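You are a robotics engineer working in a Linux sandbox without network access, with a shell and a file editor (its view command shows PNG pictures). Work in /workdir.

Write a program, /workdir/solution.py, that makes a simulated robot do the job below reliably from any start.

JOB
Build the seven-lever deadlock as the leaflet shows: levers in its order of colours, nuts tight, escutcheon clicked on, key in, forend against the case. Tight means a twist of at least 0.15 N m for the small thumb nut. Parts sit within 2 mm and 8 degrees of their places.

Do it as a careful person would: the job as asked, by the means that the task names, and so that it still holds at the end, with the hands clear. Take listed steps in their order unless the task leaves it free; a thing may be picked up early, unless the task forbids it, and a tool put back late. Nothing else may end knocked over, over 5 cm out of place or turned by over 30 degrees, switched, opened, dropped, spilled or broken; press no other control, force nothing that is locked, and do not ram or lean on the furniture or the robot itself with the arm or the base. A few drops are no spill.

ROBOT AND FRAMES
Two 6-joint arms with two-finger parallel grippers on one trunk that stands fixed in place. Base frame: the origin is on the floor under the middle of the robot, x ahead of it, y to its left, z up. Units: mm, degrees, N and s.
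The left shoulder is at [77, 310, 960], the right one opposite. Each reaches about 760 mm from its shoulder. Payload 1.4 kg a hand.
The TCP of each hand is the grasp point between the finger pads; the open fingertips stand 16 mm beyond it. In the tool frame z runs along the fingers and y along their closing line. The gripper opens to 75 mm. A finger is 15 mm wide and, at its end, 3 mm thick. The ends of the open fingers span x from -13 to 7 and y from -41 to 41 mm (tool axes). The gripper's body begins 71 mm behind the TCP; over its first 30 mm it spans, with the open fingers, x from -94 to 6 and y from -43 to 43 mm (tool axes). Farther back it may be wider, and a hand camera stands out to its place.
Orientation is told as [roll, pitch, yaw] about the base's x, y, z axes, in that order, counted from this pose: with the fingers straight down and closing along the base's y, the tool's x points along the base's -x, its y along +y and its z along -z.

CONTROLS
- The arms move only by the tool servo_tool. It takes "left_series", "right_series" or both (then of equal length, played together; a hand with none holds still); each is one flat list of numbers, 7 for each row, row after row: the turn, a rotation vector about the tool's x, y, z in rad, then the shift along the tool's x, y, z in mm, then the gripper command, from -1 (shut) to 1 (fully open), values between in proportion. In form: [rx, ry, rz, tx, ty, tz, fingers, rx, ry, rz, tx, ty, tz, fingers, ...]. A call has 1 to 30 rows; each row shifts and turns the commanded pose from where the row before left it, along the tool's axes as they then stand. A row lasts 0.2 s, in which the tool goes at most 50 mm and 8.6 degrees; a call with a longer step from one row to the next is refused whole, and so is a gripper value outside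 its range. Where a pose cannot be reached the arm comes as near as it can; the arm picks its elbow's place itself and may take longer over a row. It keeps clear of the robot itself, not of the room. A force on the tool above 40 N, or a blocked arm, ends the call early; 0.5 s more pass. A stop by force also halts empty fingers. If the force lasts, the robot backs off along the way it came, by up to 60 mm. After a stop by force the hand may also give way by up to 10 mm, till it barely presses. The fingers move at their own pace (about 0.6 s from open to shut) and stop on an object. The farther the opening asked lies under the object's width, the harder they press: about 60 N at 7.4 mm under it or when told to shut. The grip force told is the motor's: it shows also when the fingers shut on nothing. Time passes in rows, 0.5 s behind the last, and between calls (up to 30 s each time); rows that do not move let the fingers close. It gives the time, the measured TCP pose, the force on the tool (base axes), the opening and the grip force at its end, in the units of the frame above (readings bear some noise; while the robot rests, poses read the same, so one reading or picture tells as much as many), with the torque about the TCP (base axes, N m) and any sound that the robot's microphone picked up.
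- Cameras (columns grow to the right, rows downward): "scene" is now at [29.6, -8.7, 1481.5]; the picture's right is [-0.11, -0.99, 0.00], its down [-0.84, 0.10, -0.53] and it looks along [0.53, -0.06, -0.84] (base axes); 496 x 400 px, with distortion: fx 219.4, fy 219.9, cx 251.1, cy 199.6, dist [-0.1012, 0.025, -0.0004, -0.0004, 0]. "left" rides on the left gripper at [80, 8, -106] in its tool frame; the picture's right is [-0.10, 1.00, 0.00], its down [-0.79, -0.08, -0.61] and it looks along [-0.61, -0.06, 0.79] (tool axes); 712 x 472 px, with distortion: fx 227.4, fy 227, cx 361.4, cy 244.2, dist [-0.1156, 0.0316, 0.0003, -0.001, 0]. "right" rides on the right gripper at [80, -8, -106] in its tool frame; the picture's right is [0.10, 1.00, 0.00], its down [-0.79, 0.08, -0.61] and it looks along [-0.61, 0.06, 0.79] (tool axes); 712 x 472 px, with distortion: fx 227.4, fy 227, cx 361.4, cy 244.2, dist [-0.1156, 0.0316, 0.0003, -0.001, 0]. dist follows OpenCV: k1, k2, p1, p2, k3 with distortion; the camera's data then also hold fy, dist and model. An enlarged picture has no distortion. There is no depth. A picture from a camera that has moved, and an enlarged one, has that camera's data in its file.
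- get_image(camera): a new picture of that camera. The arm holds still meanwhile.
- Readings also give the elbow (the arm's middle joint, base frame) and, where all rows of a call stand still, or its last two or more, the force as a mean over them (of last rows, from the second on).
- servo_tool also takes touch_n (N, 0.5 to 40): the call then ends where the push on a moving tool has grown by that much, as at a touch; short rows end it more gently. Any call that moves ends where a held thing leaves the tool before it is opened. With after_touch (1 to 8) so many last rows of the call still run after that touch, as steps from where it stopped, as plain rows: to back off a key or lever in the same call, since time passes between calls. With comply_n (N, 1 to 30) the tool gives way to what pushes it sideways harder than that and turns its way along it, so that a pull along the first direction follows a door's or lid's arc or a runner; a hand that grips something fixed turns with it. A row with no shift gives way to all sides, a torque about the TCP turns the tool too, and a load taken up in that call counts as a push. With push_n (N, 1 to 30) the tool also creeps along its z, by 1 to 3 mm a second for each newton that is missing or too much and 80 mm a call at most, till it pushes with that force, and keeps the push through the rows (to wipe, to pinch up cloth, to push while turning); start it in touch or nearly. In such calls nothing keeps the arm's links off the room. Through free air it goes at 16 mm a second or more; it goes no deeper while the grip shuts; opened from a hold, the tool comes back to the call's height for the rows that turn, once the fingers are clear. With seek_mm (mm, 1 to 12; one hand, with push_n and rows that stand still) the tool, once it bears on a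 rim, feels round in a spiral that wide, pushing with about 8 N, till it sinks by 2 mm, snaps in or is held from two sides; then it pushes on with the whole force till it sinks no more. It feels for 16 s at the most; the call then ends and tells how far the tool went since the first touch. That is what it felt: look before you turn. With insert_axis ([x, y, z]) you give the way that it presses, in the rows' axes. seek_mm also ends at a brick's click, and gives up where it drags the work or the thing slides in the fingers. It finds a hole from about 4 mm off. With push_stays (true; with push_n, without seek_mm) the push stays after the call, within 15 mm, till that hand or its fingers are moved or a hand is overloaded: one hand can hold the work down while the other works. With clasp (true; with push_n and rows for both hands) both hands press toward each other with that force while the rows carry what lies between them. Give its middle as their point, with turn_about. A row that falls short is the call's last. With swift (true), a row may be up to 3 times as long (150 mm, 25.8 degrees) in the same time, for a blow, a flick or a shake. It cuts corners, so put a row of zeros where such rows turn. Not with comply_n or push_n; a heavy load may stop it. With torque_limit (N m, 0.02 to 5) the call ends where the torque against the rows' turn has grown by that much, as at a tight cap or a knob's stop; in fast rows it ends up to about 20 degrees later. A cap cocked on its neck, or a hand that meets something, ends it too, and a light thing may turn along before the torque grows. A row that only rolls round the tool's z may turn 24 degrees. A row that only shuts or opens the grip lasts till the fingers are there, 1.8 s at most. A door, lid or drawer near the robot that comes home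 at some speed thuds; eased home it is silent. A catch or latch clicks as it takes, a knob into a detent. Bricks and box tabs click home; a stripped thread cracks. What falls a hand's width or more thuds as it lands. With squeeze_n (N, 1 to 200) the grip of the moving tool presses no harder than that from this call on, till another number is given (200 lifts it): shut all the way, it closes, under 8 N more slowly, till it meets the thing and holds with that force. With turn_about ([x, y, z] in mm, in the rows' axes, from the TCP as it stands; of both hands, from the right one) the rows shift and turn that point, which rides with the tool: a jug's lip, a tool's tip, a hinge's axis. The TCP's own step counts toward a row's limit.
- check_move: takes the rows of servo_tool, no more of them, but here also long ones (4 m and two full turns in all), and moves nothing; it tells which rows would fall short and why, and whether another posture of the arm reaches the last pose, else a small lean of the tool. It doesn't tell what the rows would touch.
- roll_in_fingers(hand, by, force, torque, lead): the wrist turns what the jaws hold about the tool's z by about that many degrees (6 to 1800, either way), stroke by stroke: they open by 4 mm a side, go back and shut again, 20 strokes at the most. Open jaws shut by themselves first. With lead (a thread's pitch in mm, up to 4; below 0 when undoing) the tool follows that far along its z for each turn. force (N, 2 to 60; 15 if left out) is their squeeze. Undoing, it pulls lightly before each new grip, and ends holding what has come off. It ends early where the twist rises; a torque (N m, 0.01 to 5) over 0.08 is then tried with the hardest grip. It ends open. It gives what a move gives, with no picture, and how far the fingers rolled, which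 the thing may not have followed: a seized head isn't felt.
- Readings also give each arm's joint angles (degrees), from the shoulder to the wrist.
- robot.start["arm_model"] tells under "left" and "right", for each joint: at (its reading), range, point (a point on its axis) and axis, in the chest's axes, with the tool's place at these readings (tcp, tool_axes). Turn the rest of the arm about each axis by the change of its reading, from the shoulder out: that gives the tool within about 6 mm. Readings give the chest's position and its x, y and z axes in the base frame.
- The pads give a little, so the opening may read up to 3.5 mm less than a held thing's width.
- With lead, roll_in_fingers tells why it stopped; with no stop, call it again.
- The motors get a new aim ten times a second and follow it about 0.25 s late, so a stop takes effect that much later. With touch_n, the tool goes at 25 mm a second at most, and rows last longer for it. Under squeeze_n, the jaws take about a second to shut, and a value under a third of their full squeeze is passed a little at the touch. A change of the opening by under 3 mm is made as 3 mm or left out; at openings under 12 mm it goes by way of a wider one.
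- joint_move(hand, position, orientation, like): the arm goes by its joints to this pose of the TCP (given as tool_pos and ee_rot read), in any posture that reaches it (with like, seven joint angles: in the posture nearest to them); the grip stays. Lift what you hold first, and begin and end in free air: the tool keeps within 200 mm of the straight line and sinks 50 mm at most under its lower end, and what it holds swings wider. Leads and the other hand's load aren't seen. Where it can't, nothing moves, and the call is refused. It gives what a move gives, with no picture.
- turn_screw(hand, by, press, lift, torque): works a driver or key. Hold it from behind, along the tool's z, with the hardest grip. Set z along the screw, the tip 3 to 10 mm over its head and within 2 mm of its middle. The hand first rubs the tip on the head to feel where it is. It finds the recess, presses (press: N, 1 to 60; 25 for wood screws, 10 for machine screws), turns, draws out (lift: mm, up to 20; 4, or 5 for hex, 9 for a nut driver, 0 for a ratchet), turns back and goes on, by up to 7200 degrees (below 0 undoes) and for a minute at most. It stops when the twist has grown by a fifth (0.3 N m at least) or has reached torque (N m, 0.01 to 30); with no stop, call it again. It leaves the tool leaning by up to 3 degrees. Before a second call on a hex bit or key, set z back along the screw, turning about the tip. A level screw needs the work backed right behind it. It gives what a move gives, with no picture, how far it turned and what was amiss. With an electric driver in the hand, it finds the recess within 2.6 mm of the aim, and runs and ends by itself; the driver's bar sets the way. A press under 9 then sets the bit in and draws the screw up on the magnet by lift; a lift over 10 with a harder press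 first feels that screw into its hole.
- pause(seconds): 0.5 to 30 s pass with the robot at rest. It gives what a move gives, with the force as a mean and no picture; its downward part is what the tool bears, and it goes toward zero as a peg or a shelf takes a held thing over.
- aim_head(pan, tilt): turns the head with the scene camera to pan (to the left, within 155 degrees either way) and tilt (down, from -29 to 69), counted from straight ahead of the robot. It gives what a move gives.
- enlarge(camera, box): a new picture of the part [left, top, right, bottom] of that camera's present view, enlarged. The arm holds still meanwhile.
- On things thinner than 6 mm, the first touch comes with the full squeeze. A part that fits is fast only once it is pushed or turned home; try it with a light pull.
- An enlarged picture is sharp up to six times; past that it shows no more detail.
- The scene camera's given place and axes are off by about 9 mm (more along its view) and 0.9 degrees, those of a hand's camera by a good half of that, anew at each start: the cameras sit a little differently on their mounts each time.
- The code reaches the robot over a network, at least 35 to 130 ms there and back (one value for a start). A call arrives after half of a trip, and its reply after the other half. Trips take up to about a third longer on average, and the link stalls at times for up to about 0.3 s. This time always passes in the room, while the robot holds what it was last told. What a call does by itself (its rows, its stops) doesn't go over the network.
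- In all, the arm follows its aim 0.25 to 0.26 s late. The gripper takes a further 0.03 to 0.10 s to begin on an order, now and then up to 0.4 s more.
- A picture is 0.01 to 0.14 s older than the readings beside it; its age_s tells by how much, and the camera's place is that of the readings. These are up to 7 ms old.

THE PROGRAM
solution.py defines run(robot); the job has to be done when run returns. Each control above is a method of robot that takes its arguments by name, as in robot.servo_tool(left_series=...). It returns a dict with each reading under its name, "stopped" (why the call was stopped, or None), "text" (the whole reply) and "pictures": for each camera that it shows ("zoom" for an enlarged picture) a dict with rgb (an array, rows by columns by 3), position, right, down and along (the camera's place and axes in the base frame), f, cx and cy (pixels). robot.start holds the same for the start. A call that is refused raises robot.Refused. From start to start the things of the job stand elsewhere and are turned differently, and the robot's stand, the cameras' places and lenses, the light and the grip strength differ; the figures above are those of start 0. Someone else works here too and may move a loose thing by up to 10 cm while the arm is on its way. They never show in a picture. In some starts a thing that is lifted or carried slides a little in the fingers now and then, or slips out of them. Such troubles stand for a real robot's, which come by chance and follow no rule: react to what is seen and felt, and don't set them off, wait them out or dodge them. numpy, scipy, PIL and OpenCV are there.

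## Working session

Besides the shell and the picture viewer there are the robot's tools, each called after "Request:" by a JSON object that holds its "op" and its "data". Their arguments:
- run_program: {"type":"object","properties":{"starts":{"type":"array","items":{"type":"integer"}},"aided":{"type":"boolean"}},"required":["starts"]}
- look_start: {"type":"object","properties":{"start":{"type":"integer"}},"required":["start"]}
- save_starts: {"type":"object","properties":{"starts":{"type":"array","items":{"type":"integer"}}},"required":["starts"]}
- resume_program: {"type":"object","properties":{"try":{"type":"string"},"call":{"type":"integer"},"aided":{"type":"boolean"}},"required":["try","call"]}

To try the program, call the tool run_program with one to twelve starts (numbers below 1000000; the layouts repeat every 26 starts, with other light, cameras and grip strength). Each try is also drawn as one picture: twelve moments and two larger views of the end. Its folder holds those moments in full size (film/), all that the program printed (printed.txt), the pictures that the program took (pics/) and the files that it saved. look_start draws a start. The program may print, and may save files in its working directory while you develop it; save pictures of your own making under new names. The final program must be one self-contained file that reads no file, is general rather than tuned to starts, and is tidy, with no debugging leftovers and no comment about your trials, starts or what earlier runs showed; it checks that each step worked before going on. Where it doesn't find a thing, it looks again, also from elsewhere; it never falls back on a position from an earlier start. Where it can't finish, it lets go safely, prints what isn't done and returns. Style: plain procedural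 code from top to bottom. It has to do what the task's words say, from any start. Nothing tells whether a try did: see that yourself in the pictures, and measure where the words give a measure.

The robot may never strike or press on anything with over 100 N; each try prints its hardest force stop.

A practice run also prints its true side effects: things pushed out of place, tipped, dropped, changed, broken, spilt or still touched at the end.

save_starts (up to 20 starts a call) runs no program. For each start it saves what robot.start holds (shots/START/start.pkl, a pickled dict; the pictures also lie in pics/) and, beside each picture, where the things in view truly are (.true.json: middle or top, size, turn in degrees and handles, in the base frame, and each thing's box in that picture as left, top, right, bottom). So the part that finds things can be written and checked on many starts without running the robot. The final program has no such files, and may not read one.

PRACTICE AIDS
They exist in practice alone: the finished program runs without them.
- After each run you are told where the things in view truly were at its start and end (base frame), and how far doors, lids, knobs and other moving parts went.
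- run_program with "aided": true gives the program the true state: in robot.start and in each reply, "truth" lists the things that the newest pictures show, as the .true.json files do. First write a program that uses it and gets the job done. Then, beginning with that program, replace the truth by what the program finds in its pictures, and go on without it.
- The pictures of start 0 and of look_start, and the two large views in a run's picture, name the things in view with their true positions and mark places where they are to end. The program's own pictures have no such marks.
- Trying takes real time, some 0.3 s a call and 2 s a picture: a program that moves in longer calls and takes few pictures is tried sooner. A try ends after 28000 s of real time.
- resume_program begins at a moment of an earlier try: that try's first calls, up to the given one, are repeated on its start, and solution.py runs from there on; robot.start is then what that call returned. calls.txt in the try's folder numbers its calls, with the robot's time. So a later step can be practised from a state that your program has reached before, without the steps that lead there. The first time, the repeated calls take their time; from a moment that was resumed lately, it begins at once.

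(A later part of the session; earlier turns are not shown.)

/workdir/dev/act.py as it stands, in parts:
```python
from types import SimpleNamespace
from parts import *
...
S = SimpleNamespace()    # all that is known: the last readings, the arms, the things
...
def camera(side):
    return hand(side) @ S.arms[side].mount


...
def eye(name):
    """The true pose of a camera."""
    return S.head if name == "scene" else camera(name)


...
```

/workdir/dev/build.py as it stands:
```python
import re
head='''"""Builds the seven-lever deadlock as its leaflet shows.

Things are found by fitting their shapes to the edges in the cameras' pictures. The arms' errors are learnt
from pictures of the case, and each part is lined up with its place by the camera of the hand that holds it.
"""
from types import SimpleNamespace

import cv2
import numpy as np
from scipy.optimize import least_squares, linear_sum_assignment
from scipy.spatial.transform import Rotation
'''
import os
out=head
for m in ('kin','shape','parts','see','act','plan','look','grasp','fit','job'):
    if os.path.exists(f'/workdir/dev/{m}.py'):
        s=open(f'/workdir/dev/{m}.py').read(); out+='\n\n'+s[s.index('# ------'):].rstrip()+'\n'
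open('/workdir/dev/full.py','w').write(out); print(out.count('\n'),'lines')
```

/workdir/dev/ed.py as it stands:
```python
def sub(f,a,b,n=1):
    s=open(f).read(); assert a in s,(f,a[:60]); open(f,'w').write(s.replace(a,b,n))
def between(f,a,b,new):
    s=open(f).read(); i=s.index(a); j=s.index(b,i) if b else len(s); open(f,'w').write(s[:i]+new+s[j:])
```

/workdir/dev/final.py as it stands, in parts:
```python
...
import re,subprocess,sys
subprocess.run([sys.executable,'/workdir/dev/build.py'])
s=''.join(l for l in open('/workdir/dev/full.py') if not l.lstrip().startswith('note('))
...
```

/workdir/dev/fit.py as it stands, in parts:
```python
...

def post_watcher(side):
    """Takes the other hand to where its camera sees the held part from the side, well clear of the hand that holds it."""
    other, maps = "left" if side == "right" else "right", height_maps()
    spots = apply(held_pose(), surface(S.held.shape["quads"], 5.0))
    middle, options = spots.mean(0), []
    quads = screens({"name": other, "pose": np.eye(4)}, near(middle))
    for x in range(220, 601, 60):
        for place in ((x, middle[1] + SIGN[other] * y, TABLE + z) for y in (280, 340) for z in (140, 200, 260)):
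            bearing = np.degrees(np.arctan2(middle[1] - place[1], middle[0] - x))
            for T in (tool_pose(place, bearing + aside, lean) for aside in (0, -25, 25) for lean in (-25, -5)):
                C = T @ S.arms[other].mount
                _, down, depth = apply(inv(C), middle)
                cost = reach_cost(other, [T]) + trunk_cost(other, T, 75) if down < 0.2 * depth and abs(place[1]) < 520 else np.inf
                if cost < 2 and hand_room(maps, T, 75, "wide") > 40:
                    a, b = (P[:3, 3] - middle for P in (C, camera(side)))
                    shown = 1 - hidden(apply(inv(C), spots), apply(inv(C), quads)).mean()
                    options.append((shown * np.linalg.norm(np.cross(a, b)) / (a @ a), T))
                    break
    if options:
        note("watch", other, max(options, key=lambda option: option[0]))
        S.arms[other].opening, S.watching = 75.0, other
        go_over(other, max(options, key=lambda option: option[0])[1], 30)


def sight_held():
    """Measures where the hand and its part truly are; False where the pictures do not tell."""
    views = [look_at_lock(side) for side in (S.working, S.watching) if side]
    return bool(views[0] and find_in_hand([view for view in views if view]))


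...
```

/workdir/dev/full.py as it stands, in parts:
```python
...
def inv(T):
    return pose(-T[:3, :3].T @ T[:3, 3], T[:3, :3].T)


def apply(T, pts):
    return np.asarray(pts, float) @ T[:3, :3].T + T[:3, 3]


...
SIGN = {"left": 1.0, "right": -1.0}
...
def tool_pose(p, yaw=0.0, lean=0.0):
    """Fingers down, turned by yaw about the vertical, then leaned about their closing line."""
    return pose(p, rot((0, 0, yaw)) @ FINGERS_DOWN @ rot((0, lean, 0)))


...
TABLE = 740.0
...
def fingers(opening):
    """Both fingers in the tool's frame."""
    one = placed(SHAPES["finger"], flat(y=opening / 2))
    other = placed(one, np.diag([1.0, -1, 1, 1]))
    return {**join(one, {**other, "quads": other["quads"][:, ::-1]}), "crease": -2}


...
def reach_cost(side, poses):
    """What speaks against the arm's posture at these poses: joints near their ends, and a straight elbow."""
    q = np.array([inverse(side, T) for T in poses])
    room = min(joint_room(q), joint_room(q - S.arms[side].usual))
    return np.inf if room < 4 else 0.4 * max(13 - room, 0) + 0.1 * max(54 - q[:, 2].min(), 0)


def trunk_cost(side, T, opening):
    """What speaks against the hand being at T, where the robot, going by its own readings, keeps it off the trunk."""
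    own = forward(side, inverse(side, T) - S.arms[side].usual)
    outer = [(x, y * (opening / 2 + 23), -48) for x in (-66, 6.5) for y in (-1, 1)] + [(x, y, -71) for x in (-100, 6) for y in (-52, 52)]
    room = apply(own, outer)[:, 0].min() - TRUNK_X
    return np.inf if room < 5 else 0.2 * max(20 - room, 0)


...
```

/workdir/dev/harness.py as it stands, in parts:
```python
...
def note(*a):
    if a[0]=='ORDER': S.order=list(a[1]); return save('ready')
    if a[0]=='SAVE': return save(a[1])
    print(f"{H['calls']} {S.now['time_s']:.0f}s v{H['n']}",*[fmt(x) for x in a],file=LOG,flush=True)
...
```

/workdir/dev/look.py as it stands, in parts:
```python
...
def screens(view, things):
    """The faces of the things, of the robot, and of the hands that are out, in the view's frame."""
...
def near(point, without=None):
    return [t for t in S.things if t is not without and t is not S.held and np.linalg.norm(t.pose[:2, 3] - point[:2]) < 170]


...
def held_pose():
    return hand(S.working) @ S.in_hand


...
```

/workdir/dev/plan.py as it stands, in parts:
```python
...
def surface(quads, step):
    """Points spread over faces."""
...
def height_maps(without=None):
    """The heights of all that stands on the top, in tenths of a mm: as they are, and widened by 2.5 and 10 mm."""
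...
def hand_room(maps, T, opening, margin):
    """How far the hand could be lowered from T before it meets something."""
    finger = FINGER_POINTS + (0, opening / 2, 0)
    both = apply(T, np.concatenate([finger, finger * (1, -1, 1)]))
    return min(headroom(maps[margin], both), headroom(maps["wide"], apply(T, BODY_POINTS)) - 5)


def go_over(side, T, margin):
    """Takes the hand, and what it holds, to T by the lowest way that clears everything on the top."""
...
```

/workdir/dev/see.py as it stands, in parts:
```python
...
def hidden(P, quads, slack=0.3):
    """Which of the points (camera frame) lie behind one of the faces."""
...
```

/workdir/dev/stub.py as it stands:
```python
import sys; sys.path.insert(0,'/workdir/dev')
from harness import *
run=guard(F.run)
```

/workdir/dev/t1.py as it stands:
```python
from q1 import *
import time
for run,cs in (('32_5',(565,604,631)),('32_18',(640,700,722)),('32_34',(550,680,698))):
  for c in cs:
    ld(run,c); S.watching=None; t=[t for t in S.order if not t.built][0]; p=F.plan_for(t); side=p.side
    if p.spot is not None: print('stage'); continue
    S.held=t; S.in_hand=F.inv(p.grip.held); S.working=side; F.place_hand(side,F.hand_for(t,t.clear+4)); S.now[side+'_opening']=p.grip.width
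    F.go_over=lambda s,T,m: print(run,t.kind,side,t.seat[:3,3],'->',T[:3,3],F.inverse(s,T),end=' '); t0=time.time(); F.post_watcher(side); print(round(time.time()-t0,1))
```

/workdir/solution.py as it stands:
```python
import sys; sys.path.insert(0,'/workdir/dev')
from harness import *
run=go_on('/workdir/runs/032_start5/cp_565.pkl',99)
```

View /workdir/pics/m.png

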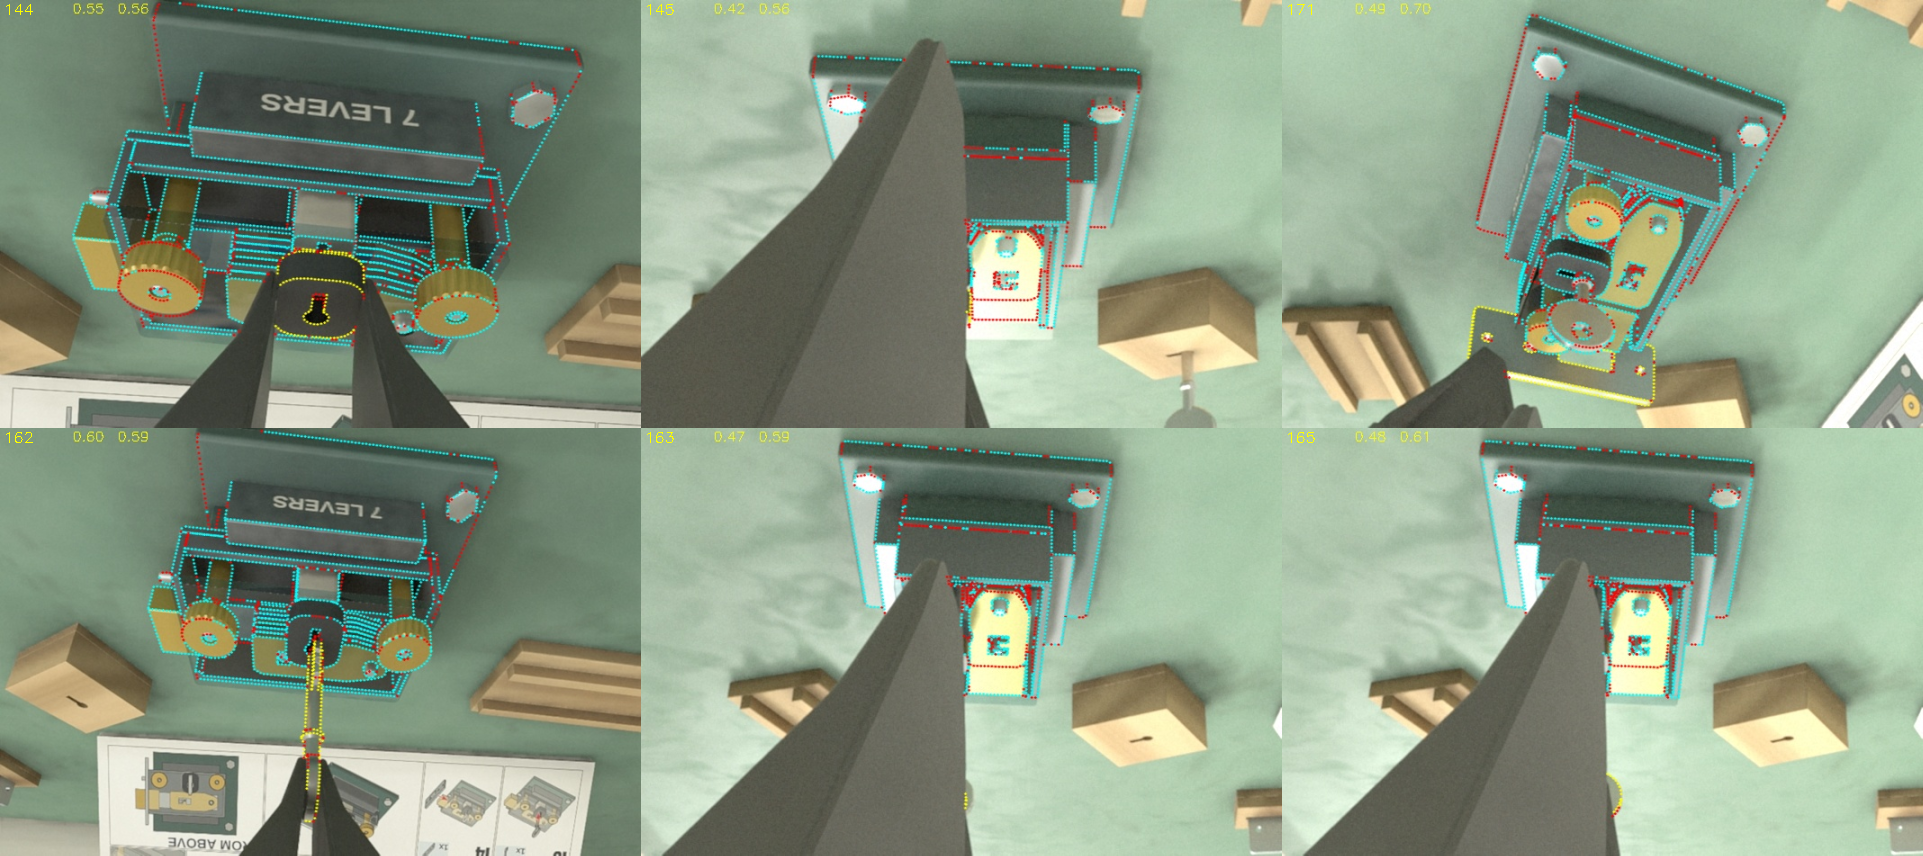

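```bash
cd /workdir/dev; cat > e.py <<'E'
from ed import *
between('fit.py','def post_watcher','def sight_held','''def post_watcher(side):
    """Takes the other hand to where its camera sees the held part from the side, well clear of the hand that holds it."""
    other, maps = "left" if side == "right" else "right", height_maps()
    mount = S.arms[other].mount
    spots = apply(held_pose(), surface(S.held.shape["quads"], 5.0))
    middle, options = spots.mean(0), []
    around = middle + np.mgrid[-50:51:25, -50:51:25, -40:41:20].reshape(3, -1).T
    quads, own = screens({"name": other, "pose": np.eye(4)}, near(middle)), apply(inv(mount), fingers(75)["quads"])
    for x, y, z in product(range(220, 601, 60), middle[1] + SIGN[other] * np.array([280, 340]), TABLE + np.array([140, 200, 260])):
        for aside, lean in product((-30, -15, 0, 15, 30), (-40, -25, -10)):
            T = tool_pose((x, y, z), np.degrees(np.arctan2(middle[1] - y, middle[0] - x)) + aside, lean)
            C = inv(T @ mount)
            _, down, depth = apply(C, middle)
            if down < 0.2 * depth and abs(y) < 520 and reach_cost(other, [T]) + trunk_cost(other, T, 75) < 2:
                if hidden(apply(C, around), own).mean() < 0.03 and hand_room(maps, T, 75, "wide") > 40:
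                    a, b = (P[:3, 3] - middle for P in (T @ mount, camera(side)))
                    shown = 1 - hidden(apply(C, spots), apply(C, quads)).mean()
                    options.append((shown * np.linalg.norm(np.cross(a, b)) / (a @ a), T))
    if options:
        note("watch", other, len(options), max(options, key=lambda option: option[0]))
        S.arms[other].opening, S.watching = 75.0, other
        go_over(other, max(options, key=lambda option: option[0])[1], 30)


''')
sub('act.py','from types','from itertools import product\nfrom types')
sub('build.py','from types','from itertools import product\nfrom types')
E
python3 e.py; python3 build.py; python3 t1.py; cat p2.py | head -32
```

```text
1970 lines
32_5 escutcheon right [418.4 114.5 788. ] -> [280.  394.5 880. ] [ -40.5    3.7  127.2   60.7   51.5 -108.3] 0.4
32_5 key right [421.9 114.7 765. ] -> [400.  394.7 940. ] [ -20.3   21.8   87.    78.4   66.  -107.4] 0.3
32_5 forend right [435.6  59.2 758.5] -> [400.  318.1 940. ] [ -0.6  15.3  95.1  68.5  80.1 -83.7] 3.2
32_18 escutcheon right [ 515.4 -104.7  788. ] -> [520.  175.4 880. ] [  6.4  45.6  66.3  63.7  50.2 -83. ] 2.2
32_18 key right [ 518.9 -104.7  765. ] -> [520.  175.3 880. ] [  6.4  45.1  67.   62.7  50.3 -82.1] 1.4
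32_18 forend right [ 530.  -160.8  758.5] -> [580.   98.3 940. ] [ 15.   54.2  38.6  61.9  57.9 -48.3] 4.4
32_34 escutcheon right [468.9  48.8 788. ] -> [460.  328.8 880. ] [ -14.4   37.1   80.9   72.4   51.1 -106.2] 0.9
32_34 key right [472.4  48.8 765. ] -> [460.  328.8 880. ] [ -14.4   36.8   81.4   71.6   51.  -105.4] 0.5
32_34 forend right [483.7  -7.3 758.5] -> [460.  251.7 940. ] [  8.9  29.7  75.   73.   80.3 -76.7] 3.3
import pickle,sys,time,numpy as np,full as F
from full import S,SimpleNamespace as NS
np.set_printoptions(precision=1,suppress=True,linewidth=200)
S.arms={s:NS(usual=np.zeros(6)) for s in F.SIGN}
L=pickle.load(open('layouts.pkl','rb'))
NM={'deadlock slide':'slide','key guide':'guide','keyhole escutcheon':'escutcheon','deadlock lever':'lever','small thumb nut':'nut','deadlock cover':'cover','deadlock key':'key','deadlock forend':'forend'}
def setup(n):
    cx,cy=L[n]['case']
    S.things=[NS(kind='case',shape=F.SHAPES['case'],stand=None,built=True,pose=F.flat(cx,cy,740,-90))]; S.stands=[]; S.held=None; S.working=None
    for t in L[n]['things']:
        k=NM.get(t['name'])
        if k: S.things.append(NS(kind=k,shape=F.SHAPES[k],stand=F.STANDS[k][1] if k in F.STANDS else None,built=False,missed=[],pose=F.flat(*t['centre'][:2],t['foot_top_z'][0],t['yaw']),colour=np.zeros(3)))
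    S.colours=np.zeros((7,3)); return F.build_order()
def done(t):
    if t.stand is not None: S.stands.append(F.placed(t.stand,t.pose))
    t.pose=t.seat; t.stand=None; t.built=True
if __name__=='__main__':
  for n in range(20):
    O=setup(n)
    for t in O[:-1]: done(t)
    t=O[-1]; maps=(F.height_maps(),F.height_maps(t)); out=[]
    for side in F.SIGN:
      for yaw in (90,-90):
        a=b=c=''
        for lean in range(-80,81,10):
            G=F.pose(R=F.rot((0,0,yaw))@F.FINGERS_DOWN@F.rot((0,lean,0)))@F.flat(-.4,0,-10); G=F.shifted(G,(0,-40,18-F.apply(G,F.TIP_CORNERS)[:,2].min()))
            g=NS(pose=G,width=4); p=F.pick_cost(side,g,t.pose,maps)[0]<np.inf; s=F.seat_cost(side,g,t,maps[1])[0]<np.inf
            rp=F.reach_cost(side,[t.pose@G])<np.inf; rs=F.reach_cost(side,[t.seat@G])<np.inf
            a+='P' if p else '-' if rp else '.'; b+='S' if s else '-' if rs else '.'
        if yaw==90: out.append(a+' '+b)
    print(f'{n:2}',*out,t.pose[:2,3],L[n]['case'][0].round(),sep='  ')
```

```bash
cd /workdir/dev; cp stub.py ../solution.py; nproc
```

```text
2
```

Request:
{"op": "run_program", "data": {"starts": [37,28,36,3,7,13,19,4,6,14,15,17], "aided": true}}

```text
start 37: the program ran to its end; ended at 2760 s after 917 calls; force stops 0; side effects: none; picture: runs/034_start37/film.png
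truly, at the start (base frame, mm): deadlock slide middle [267.0, -150.0, 751.0], turned -170.0 degrees; key guide middle [239.0, -441.0, 751.0], turned -116.0 degrees; deadlock lever middle [196.0, 157.0, 759.0], turned 176.0 degrees; deadlock lever middle [400.0, 192.0, 759.0], turned -157.0 degrees; deadlock lever middle [208.0, 272.0, 759.0], turned 175.0 degrees; deadlock lever middle [451.0, 87.0, 759.0], turned -152.0 degrees; deadlock lever middle [190.0, 99.0, 759.0], turned 171.0 degrees; deadlock lever middle [202.0, 214.0, 759.0], turned 175.0 degrees; deadlock lever middle [426.0, 139.0, 759.0], turned -152.0 degrees; deadlock cover middle [362.0, -249.0, 760.0], turned -102.0 degrees; deadlock key middle [470.0, -228.0, 781.0], turned -80.0 degrees; deadlock forend middle [459.0, -403.0, 763.0], turned -104.0 degrees; small thumb nut middle [286.0, -374.0, 745.0], turned 47.0 degrees; small thumb nut middle [235.0, -362.0, 745.0], turned -161.0 degrees; keyhole escutcheon middle [484.0, -296.0, 746.0], turned 171.0 degrees; cover rest middle [362.0, -249.0, 749.0], turned -102.0 degrees
truly, at the end (base frame, mm): deadlock slide middle [395.0, -68.0, 776.0], turned -90.0 degrees; key guide middle [370.0, -51.0, 776.0], turned -90.0 degrees; deadlock lever middle [394.0, -46.0, 770.0], turned -91.0 degrees; deadlock lever middle [395.0, -46.0, 783.0], turned -90.0 degrees; deadlock lever middle [395.0, -46.0, 775.0], turned -91.0 degrees; deadlock lever middle [394.0, -46.0, 786.0], turned -91.0 degrees; deadlock lever middle [394.0, -46.0, 780.0], turned -92.0 degrees; deadlock lever middle [394.0, -46.0, 773.0], turned -91.0 degrees; deadlock lever middle [395.0, -46.0, 778.0], turned -91.0 degrees; deadlock cover middle [385.0, -55.0, 790.0], turned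 -90.0 degrees; deadlock key middle [374.0, -51.0, 800.0], turned -89.0 degrees; deadlock forend middle [316.0, -158.0, 757.0], turned -2.0 degrees; small thumb nut middle [368.0, -16.0, 798.0], turned -11.0 degrees; small thumb nut middle [369.0, -91.0, 798.0], turned 85.0 degrees; keyhole escutcheon middle [370.0, -51.0, 794.0], turned -90.0 degrees; latch plate middle [285.0, -711.0, 760.0], turned 3.0 degrees
Stopped: the forend does not go in. Not done: forend.

start 28: the program ran to its end; ended at 1851 s after 663 calls; force stops 0; side effects: none; picture: runs/034_start28/film.png
truly, at the start (base frame, mm): deadlock slide middle [236.0, 73.0, 751.0], turned 13.0 degrees; key guide middle [347.0, -235.0, 751.0], turned 137.0 degrees; deadlock lever middle [267.0, 305.0, 759.0], turned -152.0 degrees; deadlock lever middle [420.0, 308.0, 759.0], turned 174.0 degrees; deadlock lever middle [217.0, 410.0, 759.0], turned -153.0 degrees; deadlock lever middle [415.0, 192.0, 759.0], turned 179.0 degrees; deadlock lever middle [292.0, 253.0, 759.0], turned -158.0 degrees; deadlock lever middle [242.0, 358.0, 759.0], turned -153.0 degrees; deadlock lever middle [418.0, 250.0, 759.0], turned 179.0 degrees; deadlock cover middle [373.0, -76.0, 760.0], turned -117.0 degrees; deadlock key middle [521.0, -131.0, 781.0], turned -72.0 degrees; deadlock forend middle [527.0, -318.0, 763.0], turned -80.0 degrees; small thumb nut middle [197.0, -199.0, 745.0], turned 19.0 degrees; small thumb nut middle [438.0, -309.0, 745.0], turned 43.0 degrees; keyhole escutcheon middle [281.0, -250.0, 746.0], turned 85.0 degrees; long lever rest middle [255.0, 331.0, 749.0], turned -64.0 degrees
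truly, at the end (base frame, mm): deadlock slide middle [395.0, 31.0, 776.0], turned -90.0 degrees; key guide middle [370.0, 49.0, 776.0], turned -90.0 degrees; deadlock lever middle [394.0, 54.0, 770.0], turned -91.0 degrees; deadlock lever middle [395.0, 54.0, 783.0], turned -90.0 degrees; deadlock lever middle [395.0, 54.0, 775.0], turned -90.0 degrees; deadlock lever middle [394.0, 54.0, 786.0], turned -91.0 degrees; deadlock lever middle [395.0, 54.0, 780.0], turned -90.0 degrees; deadlock lever middle [395.0, 54.0, 773.0], turned -90.0 degrees; deadlock lever middle [395.0, 54.0, 778.0], turned -90.0 degrees; deadlock cover middle [385.0, 45.0, 790.0], turned -91.0 degrees; deadlock key middle [374.0, 50.0, 800.0], turned -90.0 degrees; deadlock forend middle [385.0, -7.0, 774.0], turned -90.0 degrees; small thumb nut middle [369.0, 9.0, 798.0], turned -75.0 degrees; small thumb nut middle [368.0, 84.0, 798.0], turned -29.0 degrees; keyhole escutcheon middle [370.0, 50.0, 794.0], turned -90.0 degrees; latch plate middle [285.0, -611.0, 760.0], turned 3.0 degrees
The deadlock is built.

start 36: the program ran to its end; ended at 1995 s after 771 calls; force stops 0; side effects: none; picture: runs/034_start36/film.png
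truly, at the start (base frame, mm): deadlock slide middle [630.0, -89.0, 751.0], turned -11.0 degrees; key guide middle [343.0, -339.0, 751.0], turned -175.0 degrees; deadlock lever middle [372.0, 134.0, 759.0], turned 170.0 degrees; deadlock lever middle [569.0, 229.0, 759.0], turned -152.0 degrees; deadlock lever middle [396.0, 247.0, 759.0], turned 169.0 degrees; deadlock lever middle [629.0, 130.0, 759.0], turned -147.0 degrees; deadlock lever middle [361.0, 77.0, 759.0], turned 165.0 degrees; deadlock lever middle [384.0, 190.0, 759.0], turned 169.0 degrees; deadlock lever middle [599.0, 179.0, 759.0], turned -147.0 degrees; deadlock cover middle [413.0, -200.0, 760.0], turned -89.0 degrees; deadlock key middle [638.0, -208.0, 781.0], turned -95.0 degrees; deadlock forend middle [637.0, -283.0, 763.0], turned -90.0 degrees; small thumb nut middle [542.0, -186.0, 745.0], turned -176.0 degrees; small thumb nut middle [439.0, -474.0, 745.0], turned 37.0 degrees; keyhole escutcheon middle [528.0, -267.0, 746.0], turned -78.0 degrees; latch plate middle [435.0, -661.0, 760.0], turned 3.0 degrees
truly, at the end (base frame, mm): deadlock slide middle [545.0, -19.0, 776.0], turned -90.0 degrees; key guide middle [520.0, -1.0, 776.0], turned -90.0 degrees; deadlock lever middle [545.0, 4.0, 770.0], turned -91.0 degrees; deadlock lever middle [545.0, 4.0, 783.0], turned -91.0 degrees; deadlock lever middle [545.0, 4.0, 775.0], turned -89.0 degrees; deadlock lever middle [545.0, 4.0, 786.0], turned -91.0 degrees; deadlock lever middle [546.0, 4.0, 780.0], turned -88.0 degrees; deadlock lever middle [545.0, 4.0, 773.0], turned -89.0 degrees; deadlock lever middle [545.0, 4.0, 778.0], turned -90.0 degrees; deadlock cover middle [535.0, -5.0, 790.0], turned -90.0 degrees; deadlock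 key middle [523.0, -1.0, 800.0], turned -90.0 degrees; deadlock forend middle [534.0, -57.0, 774.0], turned -90.0 degrees; small thumb nut middle [519.0, -41.0, 798.0], turned 156.0 degrees; small thumb nut middle [518.0, 34.0, 798.0], turned 51.0 degrees; keyhole escutcheon middle [520.0, -1.0, 794.0], turned -90.0 degrees; latch plate middle [435.0, -661.0, 760.0], turned 3.0 degrees
The deadlock is built.

start 3: the program ran to its end; ended at 972 s after 375 calls; force stops 0; side effects: none; picture: runs/034_start3/film.png
truly, at the start (base frame, mm): deadlock slide middle [252.0, -254.0, 751.0], turned -143.0 degrees; key guide middle [512.0, -21.0, 751.0], turned 20.0 degrees; deadlock lever middle [219.0, 117.0, 759.0], turned 163.0 degrees; deadlock lever middle [459.0, 173.0, 759.0], turned -164.0 degrees; deadlock lever middle [257.0, 226.0, 759.0], turned 162.0 degrees; deadlock lever middle [496.0, 63.0, 759.0], turned -159.0 degrees; deadlock lever middle [200.0, 62.0, 759.0], turned 158.0 degrees; deadlock lever middle [238.0, 171.0, 759.0], turned 162.0 degrees; deadlock lever middle [478.0, 118.0, 759.0], turned -159.0 degrees; deadlock cover middle [270.0, -60.0, 760.0], turned -102.0 degrees; deadlock key middle [517.0, -208.0, 781.0], turned -73.0 degrees; deadlock forend middle [511.0, -364.0, 763.0], turned -69.0 degrees; small thumb nut middle [393.0, -309.0, 745.0], turned 62.0 degrees; small thumb nut middle [256.0, -362.0, 745.0], turned 96.0 degrees; keyhole escutcheon middle [380.0, -225.0, 746.0], turned 31.0 degrees; cover rest middle [270.0, -60.0, 749.0], turned -102.0 degrees
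truly, at the end (base frame, mm): deadlock slide middle [395.0, -19.0, 776.0], turned -90.0 degrees; key guide middle [370.0, -1.0, 776.0], turned -90.0 degrees; deadlock lever middle [395.0, 4.0, 770.0], turned -89.0 degrees; deadlock lever middle [464.0, 173.0, 759.0], turned -172.0 degrees; deadlock lever middle [395.0, 4.0, 775.0], turned -90.0 degrees; deadlock lever middle [395.0, 4.0, 778.0], turned -90.0 degrees; deadlock lever middle [225.0, 41.0, 47.0], turned -177.0 degrees; deadlock lever middle [395.0, 4.0, 773.0], turned -89.0 degrees; deadlock lever middle [478.0, 118.0, 759.0], turned -159.0 degrees; deadlock cover middle [270.0, -60.0, 760.0], turned -102.0 degrees; deadlock key middle [517.0, -208.0, 781.0], turned -73.0 degrees; deadlock forend middle [511.0, -364.0, 763.0], turned -69.0 degrees; small thumb nut middle [393.0, -309.0, 745.0], turned 62.0 degrees; small thumb nut middle [256.0, -362.0, 745.0], turned 96.0 degrees; keyhole escutcheon middle [380.0, -225.0, 746.0], turned 31.0 degrees; latch plate middle [285.0, -661.0, 760.0], turned 3.0 degrees
Stopped: the lever is nowhere to be seen. Not done: lever, lever, lever, cover, nut, nut, escutcheon, key, forend.

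start 7: the program ran to its end; ended at 4008 s after 994 calls; force stops 0; side effects: none; picture: runs/034_start7/film.png
truly, at the start (base frame, mm): deadlock slide middle [266.0, -10.0, 751.0], turned 110.0 degrees; key guide middle [240.0, -375.0, 751.0], turned 112.0 degrees; deadlock lever middle [306.0, 253.0, 759.0], turned -171.0 degrees; deadlock lever middle [414.0, 186.0, 759.0], turned -156.0 degrees; deadlock lever middle [292.0, 368.0, 759.0], turned -172.0 degrees; deadlock lever middle [466.0, 82.0, 759.0], turned -151.0 degrees; deadlock lever middle [314.0, 195.0, 759.0], turned -176.0 degrees; deadlock lever middle [299.0, 310.0, 759.0], turned -172.0 degrees; deadlock lever middle [440.0, 134.0, 759.0], turned -151.0 degrees; deadlock cover middle [452.0, -110.0, 760.0], turned -63.0 degrees; deadlock key middle [474.0, -254.0, 781.0], turned -98.0 degrees; deadlock forend middle [600.0, -300.0, 763.0], turned -114.0 degrees; small thumb nut middle [317.0, -330.0, 745.0], turned -15.0 degrees; small thumb nut middle [390.0, -389.0, 745.0], turned 3.0 degrees; keyhole escutcheon middle [311.0, -185.0, 746.0], turned 106.0 degrees; cover rest middle [452.0, -110.0, 749.0], turned -63.0 degrees
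truly, at the end (base frame, mm): deadlock slide middle [395.0, -19.0, 776.0], turned -90.0 degrees; key guide middle [370.0, -1.0, 776.0], turned -90.0 degrees; deadlock lever middle [395.0, 4.0, 770.0], turned -90.0 degrees; deadlock lever middle [395.0, 4.0, 773.0], turned -90.0 degrees; deadlock lever middle [396.0, 4.0, 775.0], turned -89.0 degrees; deadlock lever middle [394.0, 4.0, 778.0], turned -91.0 degrees; deadlock lever middle [394.0, 4.0, 780.0], turned -91.0 degrees; deadlock lever middle [395.0, 4.0, 783.0], turned -91.0 degrees; deadlock lever middle [395.0, 4.0, 786.0], turned -91.0 degrees; deadlock cover middle [385.0, -5.0, 790.0], turned -90.0 degrees; deadlock key middle [474.0, -254.0, 781.0], turned -98.0 degrees; deadlock forend middle [600.0, -300.0, 763.0], turned -114.0 degrees; small thumb nut middle [369.0, -41.0, 798.0], turned -103.0 degrees; small thumb nut middle [368.0, 34.0, 798.0], turned -50.0 degrees; keyhole escutcheon middle [305.0, -68.0, 746.0], turned 119.0 degrees; latch plate middle [285.0, -661.0, 760.0], turned 3.0 degrees
Stopped: the escutcheon does not go in. Not done: escutcheon, key, forend.

start 13: the program ran to its end; ended at 1938 s after 692 calls; force stops 0; side effects: none; picture: runs/034_start13/film.png
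truly, at the start (base frame, mm): deadlock slide middle [325.0, -180.0, 751.0], turned 2.0 degrees; key guide middle [501.0, -45.0, 751.0], turned 162.0 degrees; deadlock lever middle [349.0, 211.0, 759.0], turned 179.0 degrees; deadlock lever middle [464.0, 364.0, 759.0], turned 176.0 degrees; deadlock lever middle [356.0, 327.0, 759.0], turned 178.0 degrees; deadlock lever middle [461.0, 248.0, 759.0], turned -179.0 degrees; deadlock lever middle [345.0, 153.0, 759.0], turned 174.0 degrees; deadlock lever middle [352.0, 269.0, 759.0], turned 178.0 degrees; deadlock lever middle [462.0, 306.0, 759.0], turned -179.0 degrees; deadlock cover middle [345.0, -63.0, 760.0], turned -92.0 degrees; deadlock key middle [648.0, -132.0, 781.0], turned -118.0 degrees; deadlock forend middle [698.0, -250.0, 763.0], turned -126.0 degrees; small thumb nut middle [421.0, -257.0, 745.0], turned 45.0 degrees; small thumb nut middle [534.0, -431.0, 745.0], turned 79.0 degrees; keyhole escutcheon middle [568.0, -233.0, 746.0], turned 176.0 degrees; cover rest middle [345.0, -63.0, 749.0], turned -92.0 degrees
truly, at the end (base frame, mm): deadlock slide middle [495.0, 31.0, 776.0], turned -90.0 degrees; key guide middle [470.0, 49.0, 776.0], turned -90.0 degrees; deadlock lever middle [495.0, 54.0, 770.0], turned -90.0 degrees; deadlock lever middle [495.0, 54.0, 783.0], turned -91.0 degrees; deadlock lever middle [496.0, 54.0, 775.0], turned -88.0 degrees; deadlock lever middle [495.0, 54.0, 786.0], turned -90.0 degrees; deadlock lever middle [495.0, 54.0, 780.0], turned -91.0 degrees; deadlock lever middle [495.0, 54.0, 773.0], turned -90.0 degrees; deadlock lever middle [496.0, 54.0, 778.0], turned -88.0 degrees; deadlock cover middle [485.0, 45.0, 790.0], turned -90.0 degrees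; deadlock key middle [472.0, 49.0, 800.0], turned -90.0 degrees; deadlock forend middle [484.0, -7.0, 775.0], turned -90.0 degrees; small thumb nut middle [469.0, 9.0, 798.0], turned -74.0 degrees; small thumb nut middle [468.0, 84.0, 798.0], turned -136.0 degrees; keyhole escutcheon middle [470.0, 49.0, 794.0], turned -90.0 degrees; latch plate middle [385.0, -611.0, 760.0], turned 3.0 degrees
The deadlock is built.

start 19: the program ran to its end; ended at 2047 s after 747 calls; force stops 0; side effects: none; picture: runs/034_start19/film.png
truly, at the start (base frame, mm): deadlock slide middle [651.0, -93.0, 751.0], turned -178.0 degrees; key guide middle [405.0, -66.0, 751.0], turned -180.0 degrees; deadlock lever middle [417.0, 167.0, 759.0], turned -157.0 degrees; deadlock lever middle [560.0, 249.0, 759.0], turned -161.0 degrees; deadlock lever middle [375.0, 275.0, 759.0], turned -158.0 degrees; deadlock lever middle [604.0, 141.0, 759.0], turned -156.0 degrees; deadlock lever middle [438.0, 113.0, 759.0], turned -162.0 degrees; deadlock lever middle [396.0, 221.0, 759.0], turned -158.0 degrees; deadlock lever middle [582.0, 195.0, 759.0], turned -156.0 degrees; deadlock cover middle [507.0, -119.0, 760.0], turned -88.0 degrees; deadlock key middle [660.0, -185.0, 781.0], turned -68.0 degrees; deadlock forend middle [723.0, -335.0, 763.0], turned -64.0 degrees; small thumb nut middle [423.0, -221.0, 745.0], turned -51.0 degrees; small thumb nut middle [472.0, -238.0, 745.0], turned -44.0 degrees; keyhole escutcheon middle [584.0, -239.0, 746.0], turned 116.0 degrees; cover rest middle [507.0, -119.0, 749.0], turned -88.0 degrees
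truly, at the end (base frame, mm): deadlock slide middle [545.0, -19.0, 776.0], turned -90.0 degrees; key guide middle [520.0, -1.0, 776.0], turned -90.0 degrees; deadlock lever middle [544.0, 4.0, 770.0], turned -90.0 degrees; deadlock lever middle [546.0, 4.0, 783.0], turned -89.0 degrees; deadlock lever middle [546.0, 4.0, 775.0], turned -89.0 degrees; deadlock lever middle [546.0, 4.0, 778.0], turned -89.0 degrees; deadlock lever middle [546.0, 4.0, 780.0], turned -89.0 degrees; deadlock lever middle [544.0, 4.0, 773.0], turned -90.0 degrees; deadlock lever middle [545.0, 4.0, 786.0], turned -90.0 degrees; deadlock cover middle [535.0, -5.0, 790.0], turned -90.0 degrees; deadlock key middle [524.0, -2.0, 800.0], turned -90.0 degrees; deadlock forend middle [534.0, -57.0, 774.0], turned -90.0 degrees; small thumb nut middle [519.0, -41.0, 798.0], turned 6.0 degrees; small thumb nut middle [518.0, 34.0, 798.0], turned -25.0 degrees; keyhole escutcheon middle [520.0, -2.0, 798.0], turned 90.0 degrees; latch plate middle [435.0, -661.0, 760.0], turned 3.0 degrees
The deadlock is built.

start 4: the program ran to its end; ended at 1680 s after 625 calls; force stops 0; side effects: none; picture: runs/034_start4/film.png
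truly, at the start (base frame, mm): deadlock slide middle [294.0, 26.0, 751.0], turned 102.0 degrees; key guide middle [452.0, -313.0, 751.0], turned 174.0 degrees; deadlock lever middle [365.0, 241.0, 759.0], turned 179.0 degrees; deadlock lever middle [513.0, 305.0, 759.0], turned -177.0 degrees; deadlock lever middle [371.0, 357.0, 759.0], turned 178.0 degrees; deadlock lever middle [526.0, 190.0, 759.0], turned -172.0 degrees; deadlock lever middle [362.0, 183.0, 759.0], turned 174.0 degrees; deadlock lever middle [368.0, 299.0, 759.0], turned 178.0 degrees; deadlock lever middle [520.0, 247.0, 759.0], turned -172.0 degrees; deadlock cover middle [344.0, -174.0, 760.0], turned -121.0 degrees; deadlock key middle [538.0, -81.0, 781.0], turned -104.0 degrees; deadlock forend middle [547.0, -292.0, 763.0], turned -98.0 degrees; small thumb nut middle [262.0, -148.0, 745.0], turned -124.0 degrees; small thumb nut middle [476.0, -383.0, 745.0], turned -64.0 degrees; keyhole escutcheon middle [373.0, -308.0, 746.0], turned -67.0 degrees; cover rest middle [344.0, -174.0, 749.0], turned -121.0 degrees
truly, at the end (base frame, mm): deadlock slide middle [445.0, -19.0, 776.0], turned -90.0 degrees; key guide middle [420.0, -1.0, 776.0], turned -90.0 degrees; deadlock lever middle [446.0, 4.0, 770.0], turned -88.0 degrees; deadlock lever middle [445.0, 4.0, 783.0], turned -90.0 degrees; deadlock lever middle [445.0, 4.0, 775.0], turned -90.0 degrees; deadlock lever middle [445.0, 4.0, 786.0], turned -90.0 degrees; deadlock lever middle [445.0, 4.0, 780.0], turned -90.0 degrees; deadlock lever middle [445.0, 4.0, 773.0], turned -90.0 degrees; deadlock lever middle [445.0, 4.0, 778.0], turned -90.0 degrees; deadlock cover middle [435.0, -5.0, 790.0], turned -90.0 degrees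; deadlock key middle [423.0, -1.0, 800.0], turned -90.0 degrees; deadlock forend middle [435.0, -57.0, 775.0], turned -90.0 degrees; small thumb nut middle [419.0, -41.0, 798.0], turned 123.0 degrees; small thumb nut middle [418.0, 34.0, 798.0], turned 159.0 degrees; keyhole escutcheon middle [420.0, -1.0, 794.0], turned -90.0 degrees; latch plate middle [335.0, -661.0, 760.0], turned 3.0 degrees
The deadlock is built.

start 6: the program ran to its end; ended at 1125 s after 429 calls; force stops 0; side effects: none; picture: runs/034_start6/film.png
truly, at the start (base frame, mm): deadlock slide middle [378.0, -59.0, 751.0], turned 177.0 degrees; key guide middle [411.0, -152.0, 751.0], turned 67.0 degrees; deadlock lever middle [444.0, 153.0, 759.0], turned 178.0 degrees; deadlock lever middle [567.0, 252.0, 759.0], turned 179.0 degrees; deadlock lever middle [453.0, 269.0, 759.0], turned 177.0 degrees; deadlock lever middle [571.0, 136.0, 759.0], turned -176.0 degrees; deadlock lever middle [439.0, 96.0, 759.0], turned 173.0 degrees; deadlock lever middle [448.0, 211.0, 759.0], turned 177.0 degrees; deadlock lever middle [569.0, 194.0, 759.0], turned -176.0 degrees; deadlock cover middle [594.0, -179.0, 760.0], turned -104.0 degrees; deadlock key middle [664.0, -290.0, 781.0], turned -76.0 degrees; deadlock forend middle [639.0, -383.0, 763.0], turned -80.0 degrees; small thumb nut middle [436.0, -203.0, 745.0], turned 151.0 degrees; small thumb nut middle [491.0, -416.0, 745.0], turned -94.0 degrees; keyhole escutcheon middle [487.0, -193.0, 746.0], turned -112.0 degrees; latch plate middle [435.0, -711.0, 760.0], turned 3.0 degrees
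truly, at the end (base frame, mm): deadlock slide middle [545.0, -69.0, 776.0], turned -90.0 degrees; key guide middle [520.0, -51.0, 776.0], turned -90.0 degrees; deadlock lever middle [545.0, -46.0, 770.0], turned -90.0 degrees; deadlock lever middle [545.0, -46.0, 775.0], turned -90.0 degrees; deadlock lever middle [545.0, -46.0, 778.0], turned -90.0 degrees; deadlock lever middle [545.0, -46.0, 780.0], turned -90.0 degrees; deadlock lever middle [545.0, -46.0, 773.0], turned -90.0 degrees; deadlock lever middle [545.0, -46.0, 786.0], turned -90.0 degrees; deadlock cover middle [555.0, -89.0, 790.0], turned -99.0 degrees; deadlock key middle [664.0, -290.0, 781.0], turned -76.0 degrees; deadlock forend middle [639.0, -383.0, 763.0], turned -80.0 degrees; small thumb nut middle [436.0, -203.0, 745.0], turned 151.0 degrees; small thumb nut middle [491.0, -416.0, 745.0], turned -94.0 degrees; keyhole escutcheon middle [487.0, -193.0, 746.0], turned -112.0 degrees; latch plate middle [435.0, -711.0, 760.0], turned 3.0 degrees; latch plate middle [435.0, -773.0, 760.0], turned -2.0 degrees
Stopped: the cover is nowhere to be seen. Not done: cover, nut, nut, escutcheon, key, forend.

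start 14: the program ran to its end; ended at 607 s after 237 calls; force stops 0; side effects: none; picture: runs/034_start14/film.png
truly, at the start (base frame, mm): deadlock slide middle [416.0, -117.0, 751.0], turned -82.0 degrees; key guide middle [338.0, -15.0, 751.0], turned -57.0 degrees; deadlock lever middle [407.0, 122.0, 759.0], turned -174.0 degrees; deadlock lever middle [504.0, 236.0, 759.0], turned 178.0 degrees; deadlock lever middle [399.0, 238.0, 759.0], turned -175.0 degrees; deadlock lever middle [505.0, 120.0, 759.0], turned -177.0 degrees; deadlock lever middle [411.0, 65.0, 759.0], turned -179.0 degrees; deadlock lever middle [403.0, 180.0, 759.0], turned -175.0 degrees; deadlock lever middle [504.0, 178.0, 759.0], turned -177.0 degrees; deadlock cover middle [475.0, -240.0, 760.0], turned -90.0 degrees; deadlock key middle [554.0, -247.0, 781.0], turned -94.0 degrees; deadlock forend middle [574.0, -421.0, 763.0], turned -88.0 degrees; small thumb nut middle [346.0, -300.0, 745.0], turned -103.0 degrees; small thumb nut middle [493.0, -456.0, 745.0], turned -90.0 degrees; keyhole escutcheon middle [634.0, -287.0, 746.0], turned 159.0 degrees; long lever rest middle [405.0, 151.0, 749.0], turned -86.0 degrees
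truly, at the end (base frame, mm): deadlock slide middle [495.0, -69.0, 776.0], turned -90.0 degrees; key guide middle [470.0, -51.0, 776.0], turned -90.0 degrees; deadlock lever middle [496.0, -46.0, 770.0], turned -88.0 degrees; deadlock lever middle [504.0, 236.0, 759.0], turned 178.0 degrees; deadlock lever middle [399.0, 238.0, 759.0], turned -175.0 degrees; deadlock lever middle [505.0, 120.0, 759.0], turned -177.0 degrees; deadlock lever middle [411.0, 65.0, 759.0], turned -179.0 degrees; deadlock lever middle [441.0, 140.0, 753.0], turned -141.0 degrees; deadlock lever middle [504.0, 178.0, 759.0], turned -177.0 degrees; deadlock cover middle [475.0, -240.0, 760.0], turned -90.0 degrees; deadlock key middle [554.0, -247.0, 781.0], turned -94.0 degrees; deadlock forend middle [574.0, -421.0, 763.0], turned -88.0 degrees; small thumb nut middle [346.0, -300.0, 745.0], turned -103.0 degrees; small thumb nut middle [493.0, -456.0, 745.0], turned -90.0 degrees; keyhole escutcheon middle [634.0, -287.0, 746.0], turned 159.0 degrees; latch plate middle [385.0, -711.0, 760.0], turned 3.0 degrees
Stopped: the lever is nowhere to be seen. Not done: lever, lever, lever, lever, lever, lever, cover, nut, nut, escutcheon, key, forend.

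start 15: the program ran to its end; ended at 1872 s after 660 calls; force stops 0; side effects: none; picture: runs/034_start15/film.png
truly, at the start (base frame, mm): deadlock slide middle [495.0, 160.0, 751.0], turned 1.0 degrees; key guide middle [328.0, -59.0, 751.0], turned 154.0 degrees; deadlock lever middle [353.0, 240.0, 759.0], turned -164.0 degrees; deadlock lever middle [500.0, 346.0, 759.0], turned 166.0 degrees; deadlock lever middle [324.0, 353.0, 759.0], turned -165.0 degrees; deadlock lever middle [478.0, 232.0, 759.0], turned 171.0 degrees; deadlock lever middle [367.0, 184.0, 759.0], turned -169.0 degrees; deadlock lever middle [339.0, 297.0, 759.0], turned -165.0 degrees; deadlock lever middle [489.0, 289.0, 759.0], turned 171.0 degrees; deadlock cover middle [412.0, -126.0, 760.0], turned -88.0 degrees; deadlock key middle [572.0, -113.0, 781.0], turned -58.0 degrees; deadlock forend middle [704.0, -266.0, 763.0], turned -52.0 degrees; small thumb nut middle [283.0, -138.0, 745.0], turned -82.0 degrees; small thumb nut middle [468.0, -317.0, 745.0], turned 39.0 degrees; keyhole escutcheon middle [490.0, -141.0, 746.0], turned 120.0 degrees; latch plate middle [385.0, -611.0, 760.0], turned 3.0 degrees
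truly, at the end (base frame, mm): deadlock slide middle [495.0, 32.0, 776.0], turned -90.0 degrees; key guide middle [470.0, 49.0, 776.0], turned -90.0 degrees; deadlock lever middle [494.0, 54.0, 770.0], turned -91.0 degrees; deadlock lever middle [495.0, 54.0, 783.0], turned -90.0 degrees; deadlock lever middle [495.0, 54.0, 775.0], turned -90.0 degrees; deadlock lever middle [495.0, 54.0, 778.0], turned -90.0 degrees; deadlock lever middle [494.0, 54.0, 780.0], turned -91.0 degrees; deadlock lever middle [495.0, 54.0, 773.0], turned -90.0 degrees; deadlock lever middle [495.0, 54.0, 786.0], turned -90.0 degrees; deadlock cover middle [485.0, 45.0, 790.0], turned -90.0 degrees; deadlock key middle [474.0, 49.0, 800.0], turned -90.0 degrees; deadlock forend middle [484.0, -7.0, 774.0], turned -90.0 degrees; small thumb nut middle [469.0, 9.0, 798.0], turned -72.0 degrees; small thumb nut middle [468.0, 84.0, 798.0], turned 84.0 degrees; keyhole escutcheon middle [470.0, 49.0, 794.0], turned -90.0 degrees; latch plate middle [385.0, -611.0, 760.0], turned 3.0 degrees
The deadlock is built.

start 17: the program ran to its end; ended at 2451 s after 827 calls; force stops 0; side effects: none; picture: runs/034_start17/film.png
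truly, at the start (base frame, mm): deadlock slide middle [279.0, -132.0, 751.0], turned -105.0 degrees; key guide middle [599.0, -339.0, 751.0], turned -63.0 degrees; deadlock lever middle [403.0, 146.0, 759.0], turned 174.0 degrees; deadlock lever middle [520.0, 232.0, 759.0], turned 169.0 degrees; deadlock lever middle [419.0, 261.0, 759.0], turned 173.0 degrees; deadlock lever middle [505.0, 117.0, 759.0], turned 175.0 degrees; deadlock lever middle [395.0, 89.0, 759.0], turned 169.0 degrees; deadlock lever middle [411.0, 204.0, 759.0], turned 173.0 degrees; deadlock lever middle [513.0, 174.0, 759.0], turned 175.0 degrees; deadlock cover middle [457.0, -216.0, 760.0], turned -80.0 degrees; deadlock key middle [575.0, -166.0, 781.0], turned -74.0 degrees; deadlock forend middle [615.0, -417.0, 763.0], turned -53.0 degrees; small thumb nut middle [444.0, -386.0, 745.0], turned -165.0 degrees; small thumb nut middle [514.0, -425.0, 745.0], turned 90.0 degrees; keyhole escutcheon middle [559.0, -251.0, 746.0], turned -86.0 degrees; long lever rest middle [407.0, 175.0, 749.0], turned -98.0 degrees
truly, at the end (base frame, mm): deadlock slide middle [495.0, -68.0, 776.0], turned -89.0 degrees; key guide middle [470.0, -51.0, 776.0], turned -90.0 degrees; deadlock lever middle [495.0, -46.0, 770.0], turned -89.0 degrees; deadlock lever middle [495.0, -46.0, 783.0], turned -90.0 degrees; deadlock lever middle [495.0, -46.0, 775.0], turned -89.0 degrees; deadlock lever middle [495.0, -46.0, 786.0], turned -89.0 degrees; deadlock lever middle [495.0, -46.0, 780.0], turned -90.0 degrees; deadlock lever middle [495.0, -46.0, 773.0], turned -89.0 degrees; deadlock lever middle [495.0, -46.0, 778.0], turned -89.0 degrees; deadlock cover middle [485.0, -55.0, 790.0], turned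 -90.0 degrees; deadlock key middle [474.0, -51.0, 800.0], turned -90.0 degrees; deadlock forend middle [369.0, -115.0, 757.0], turned 1.0 degrees; small thumb nut middle [468.0, -16.0, 798.0], turned 120.0 degrees; small thumb nut middle [469.0, -91.0, 798.0], turned -21.0 degrees; keyhole escutcheon middle [470.0, -51.0, 794.0], turned -90.0 degrees; latch plate middle [385.0, -711.0, 760.0], turned 3.0 degrees
Stopped: the forend does not go in. Not done: forend.
```

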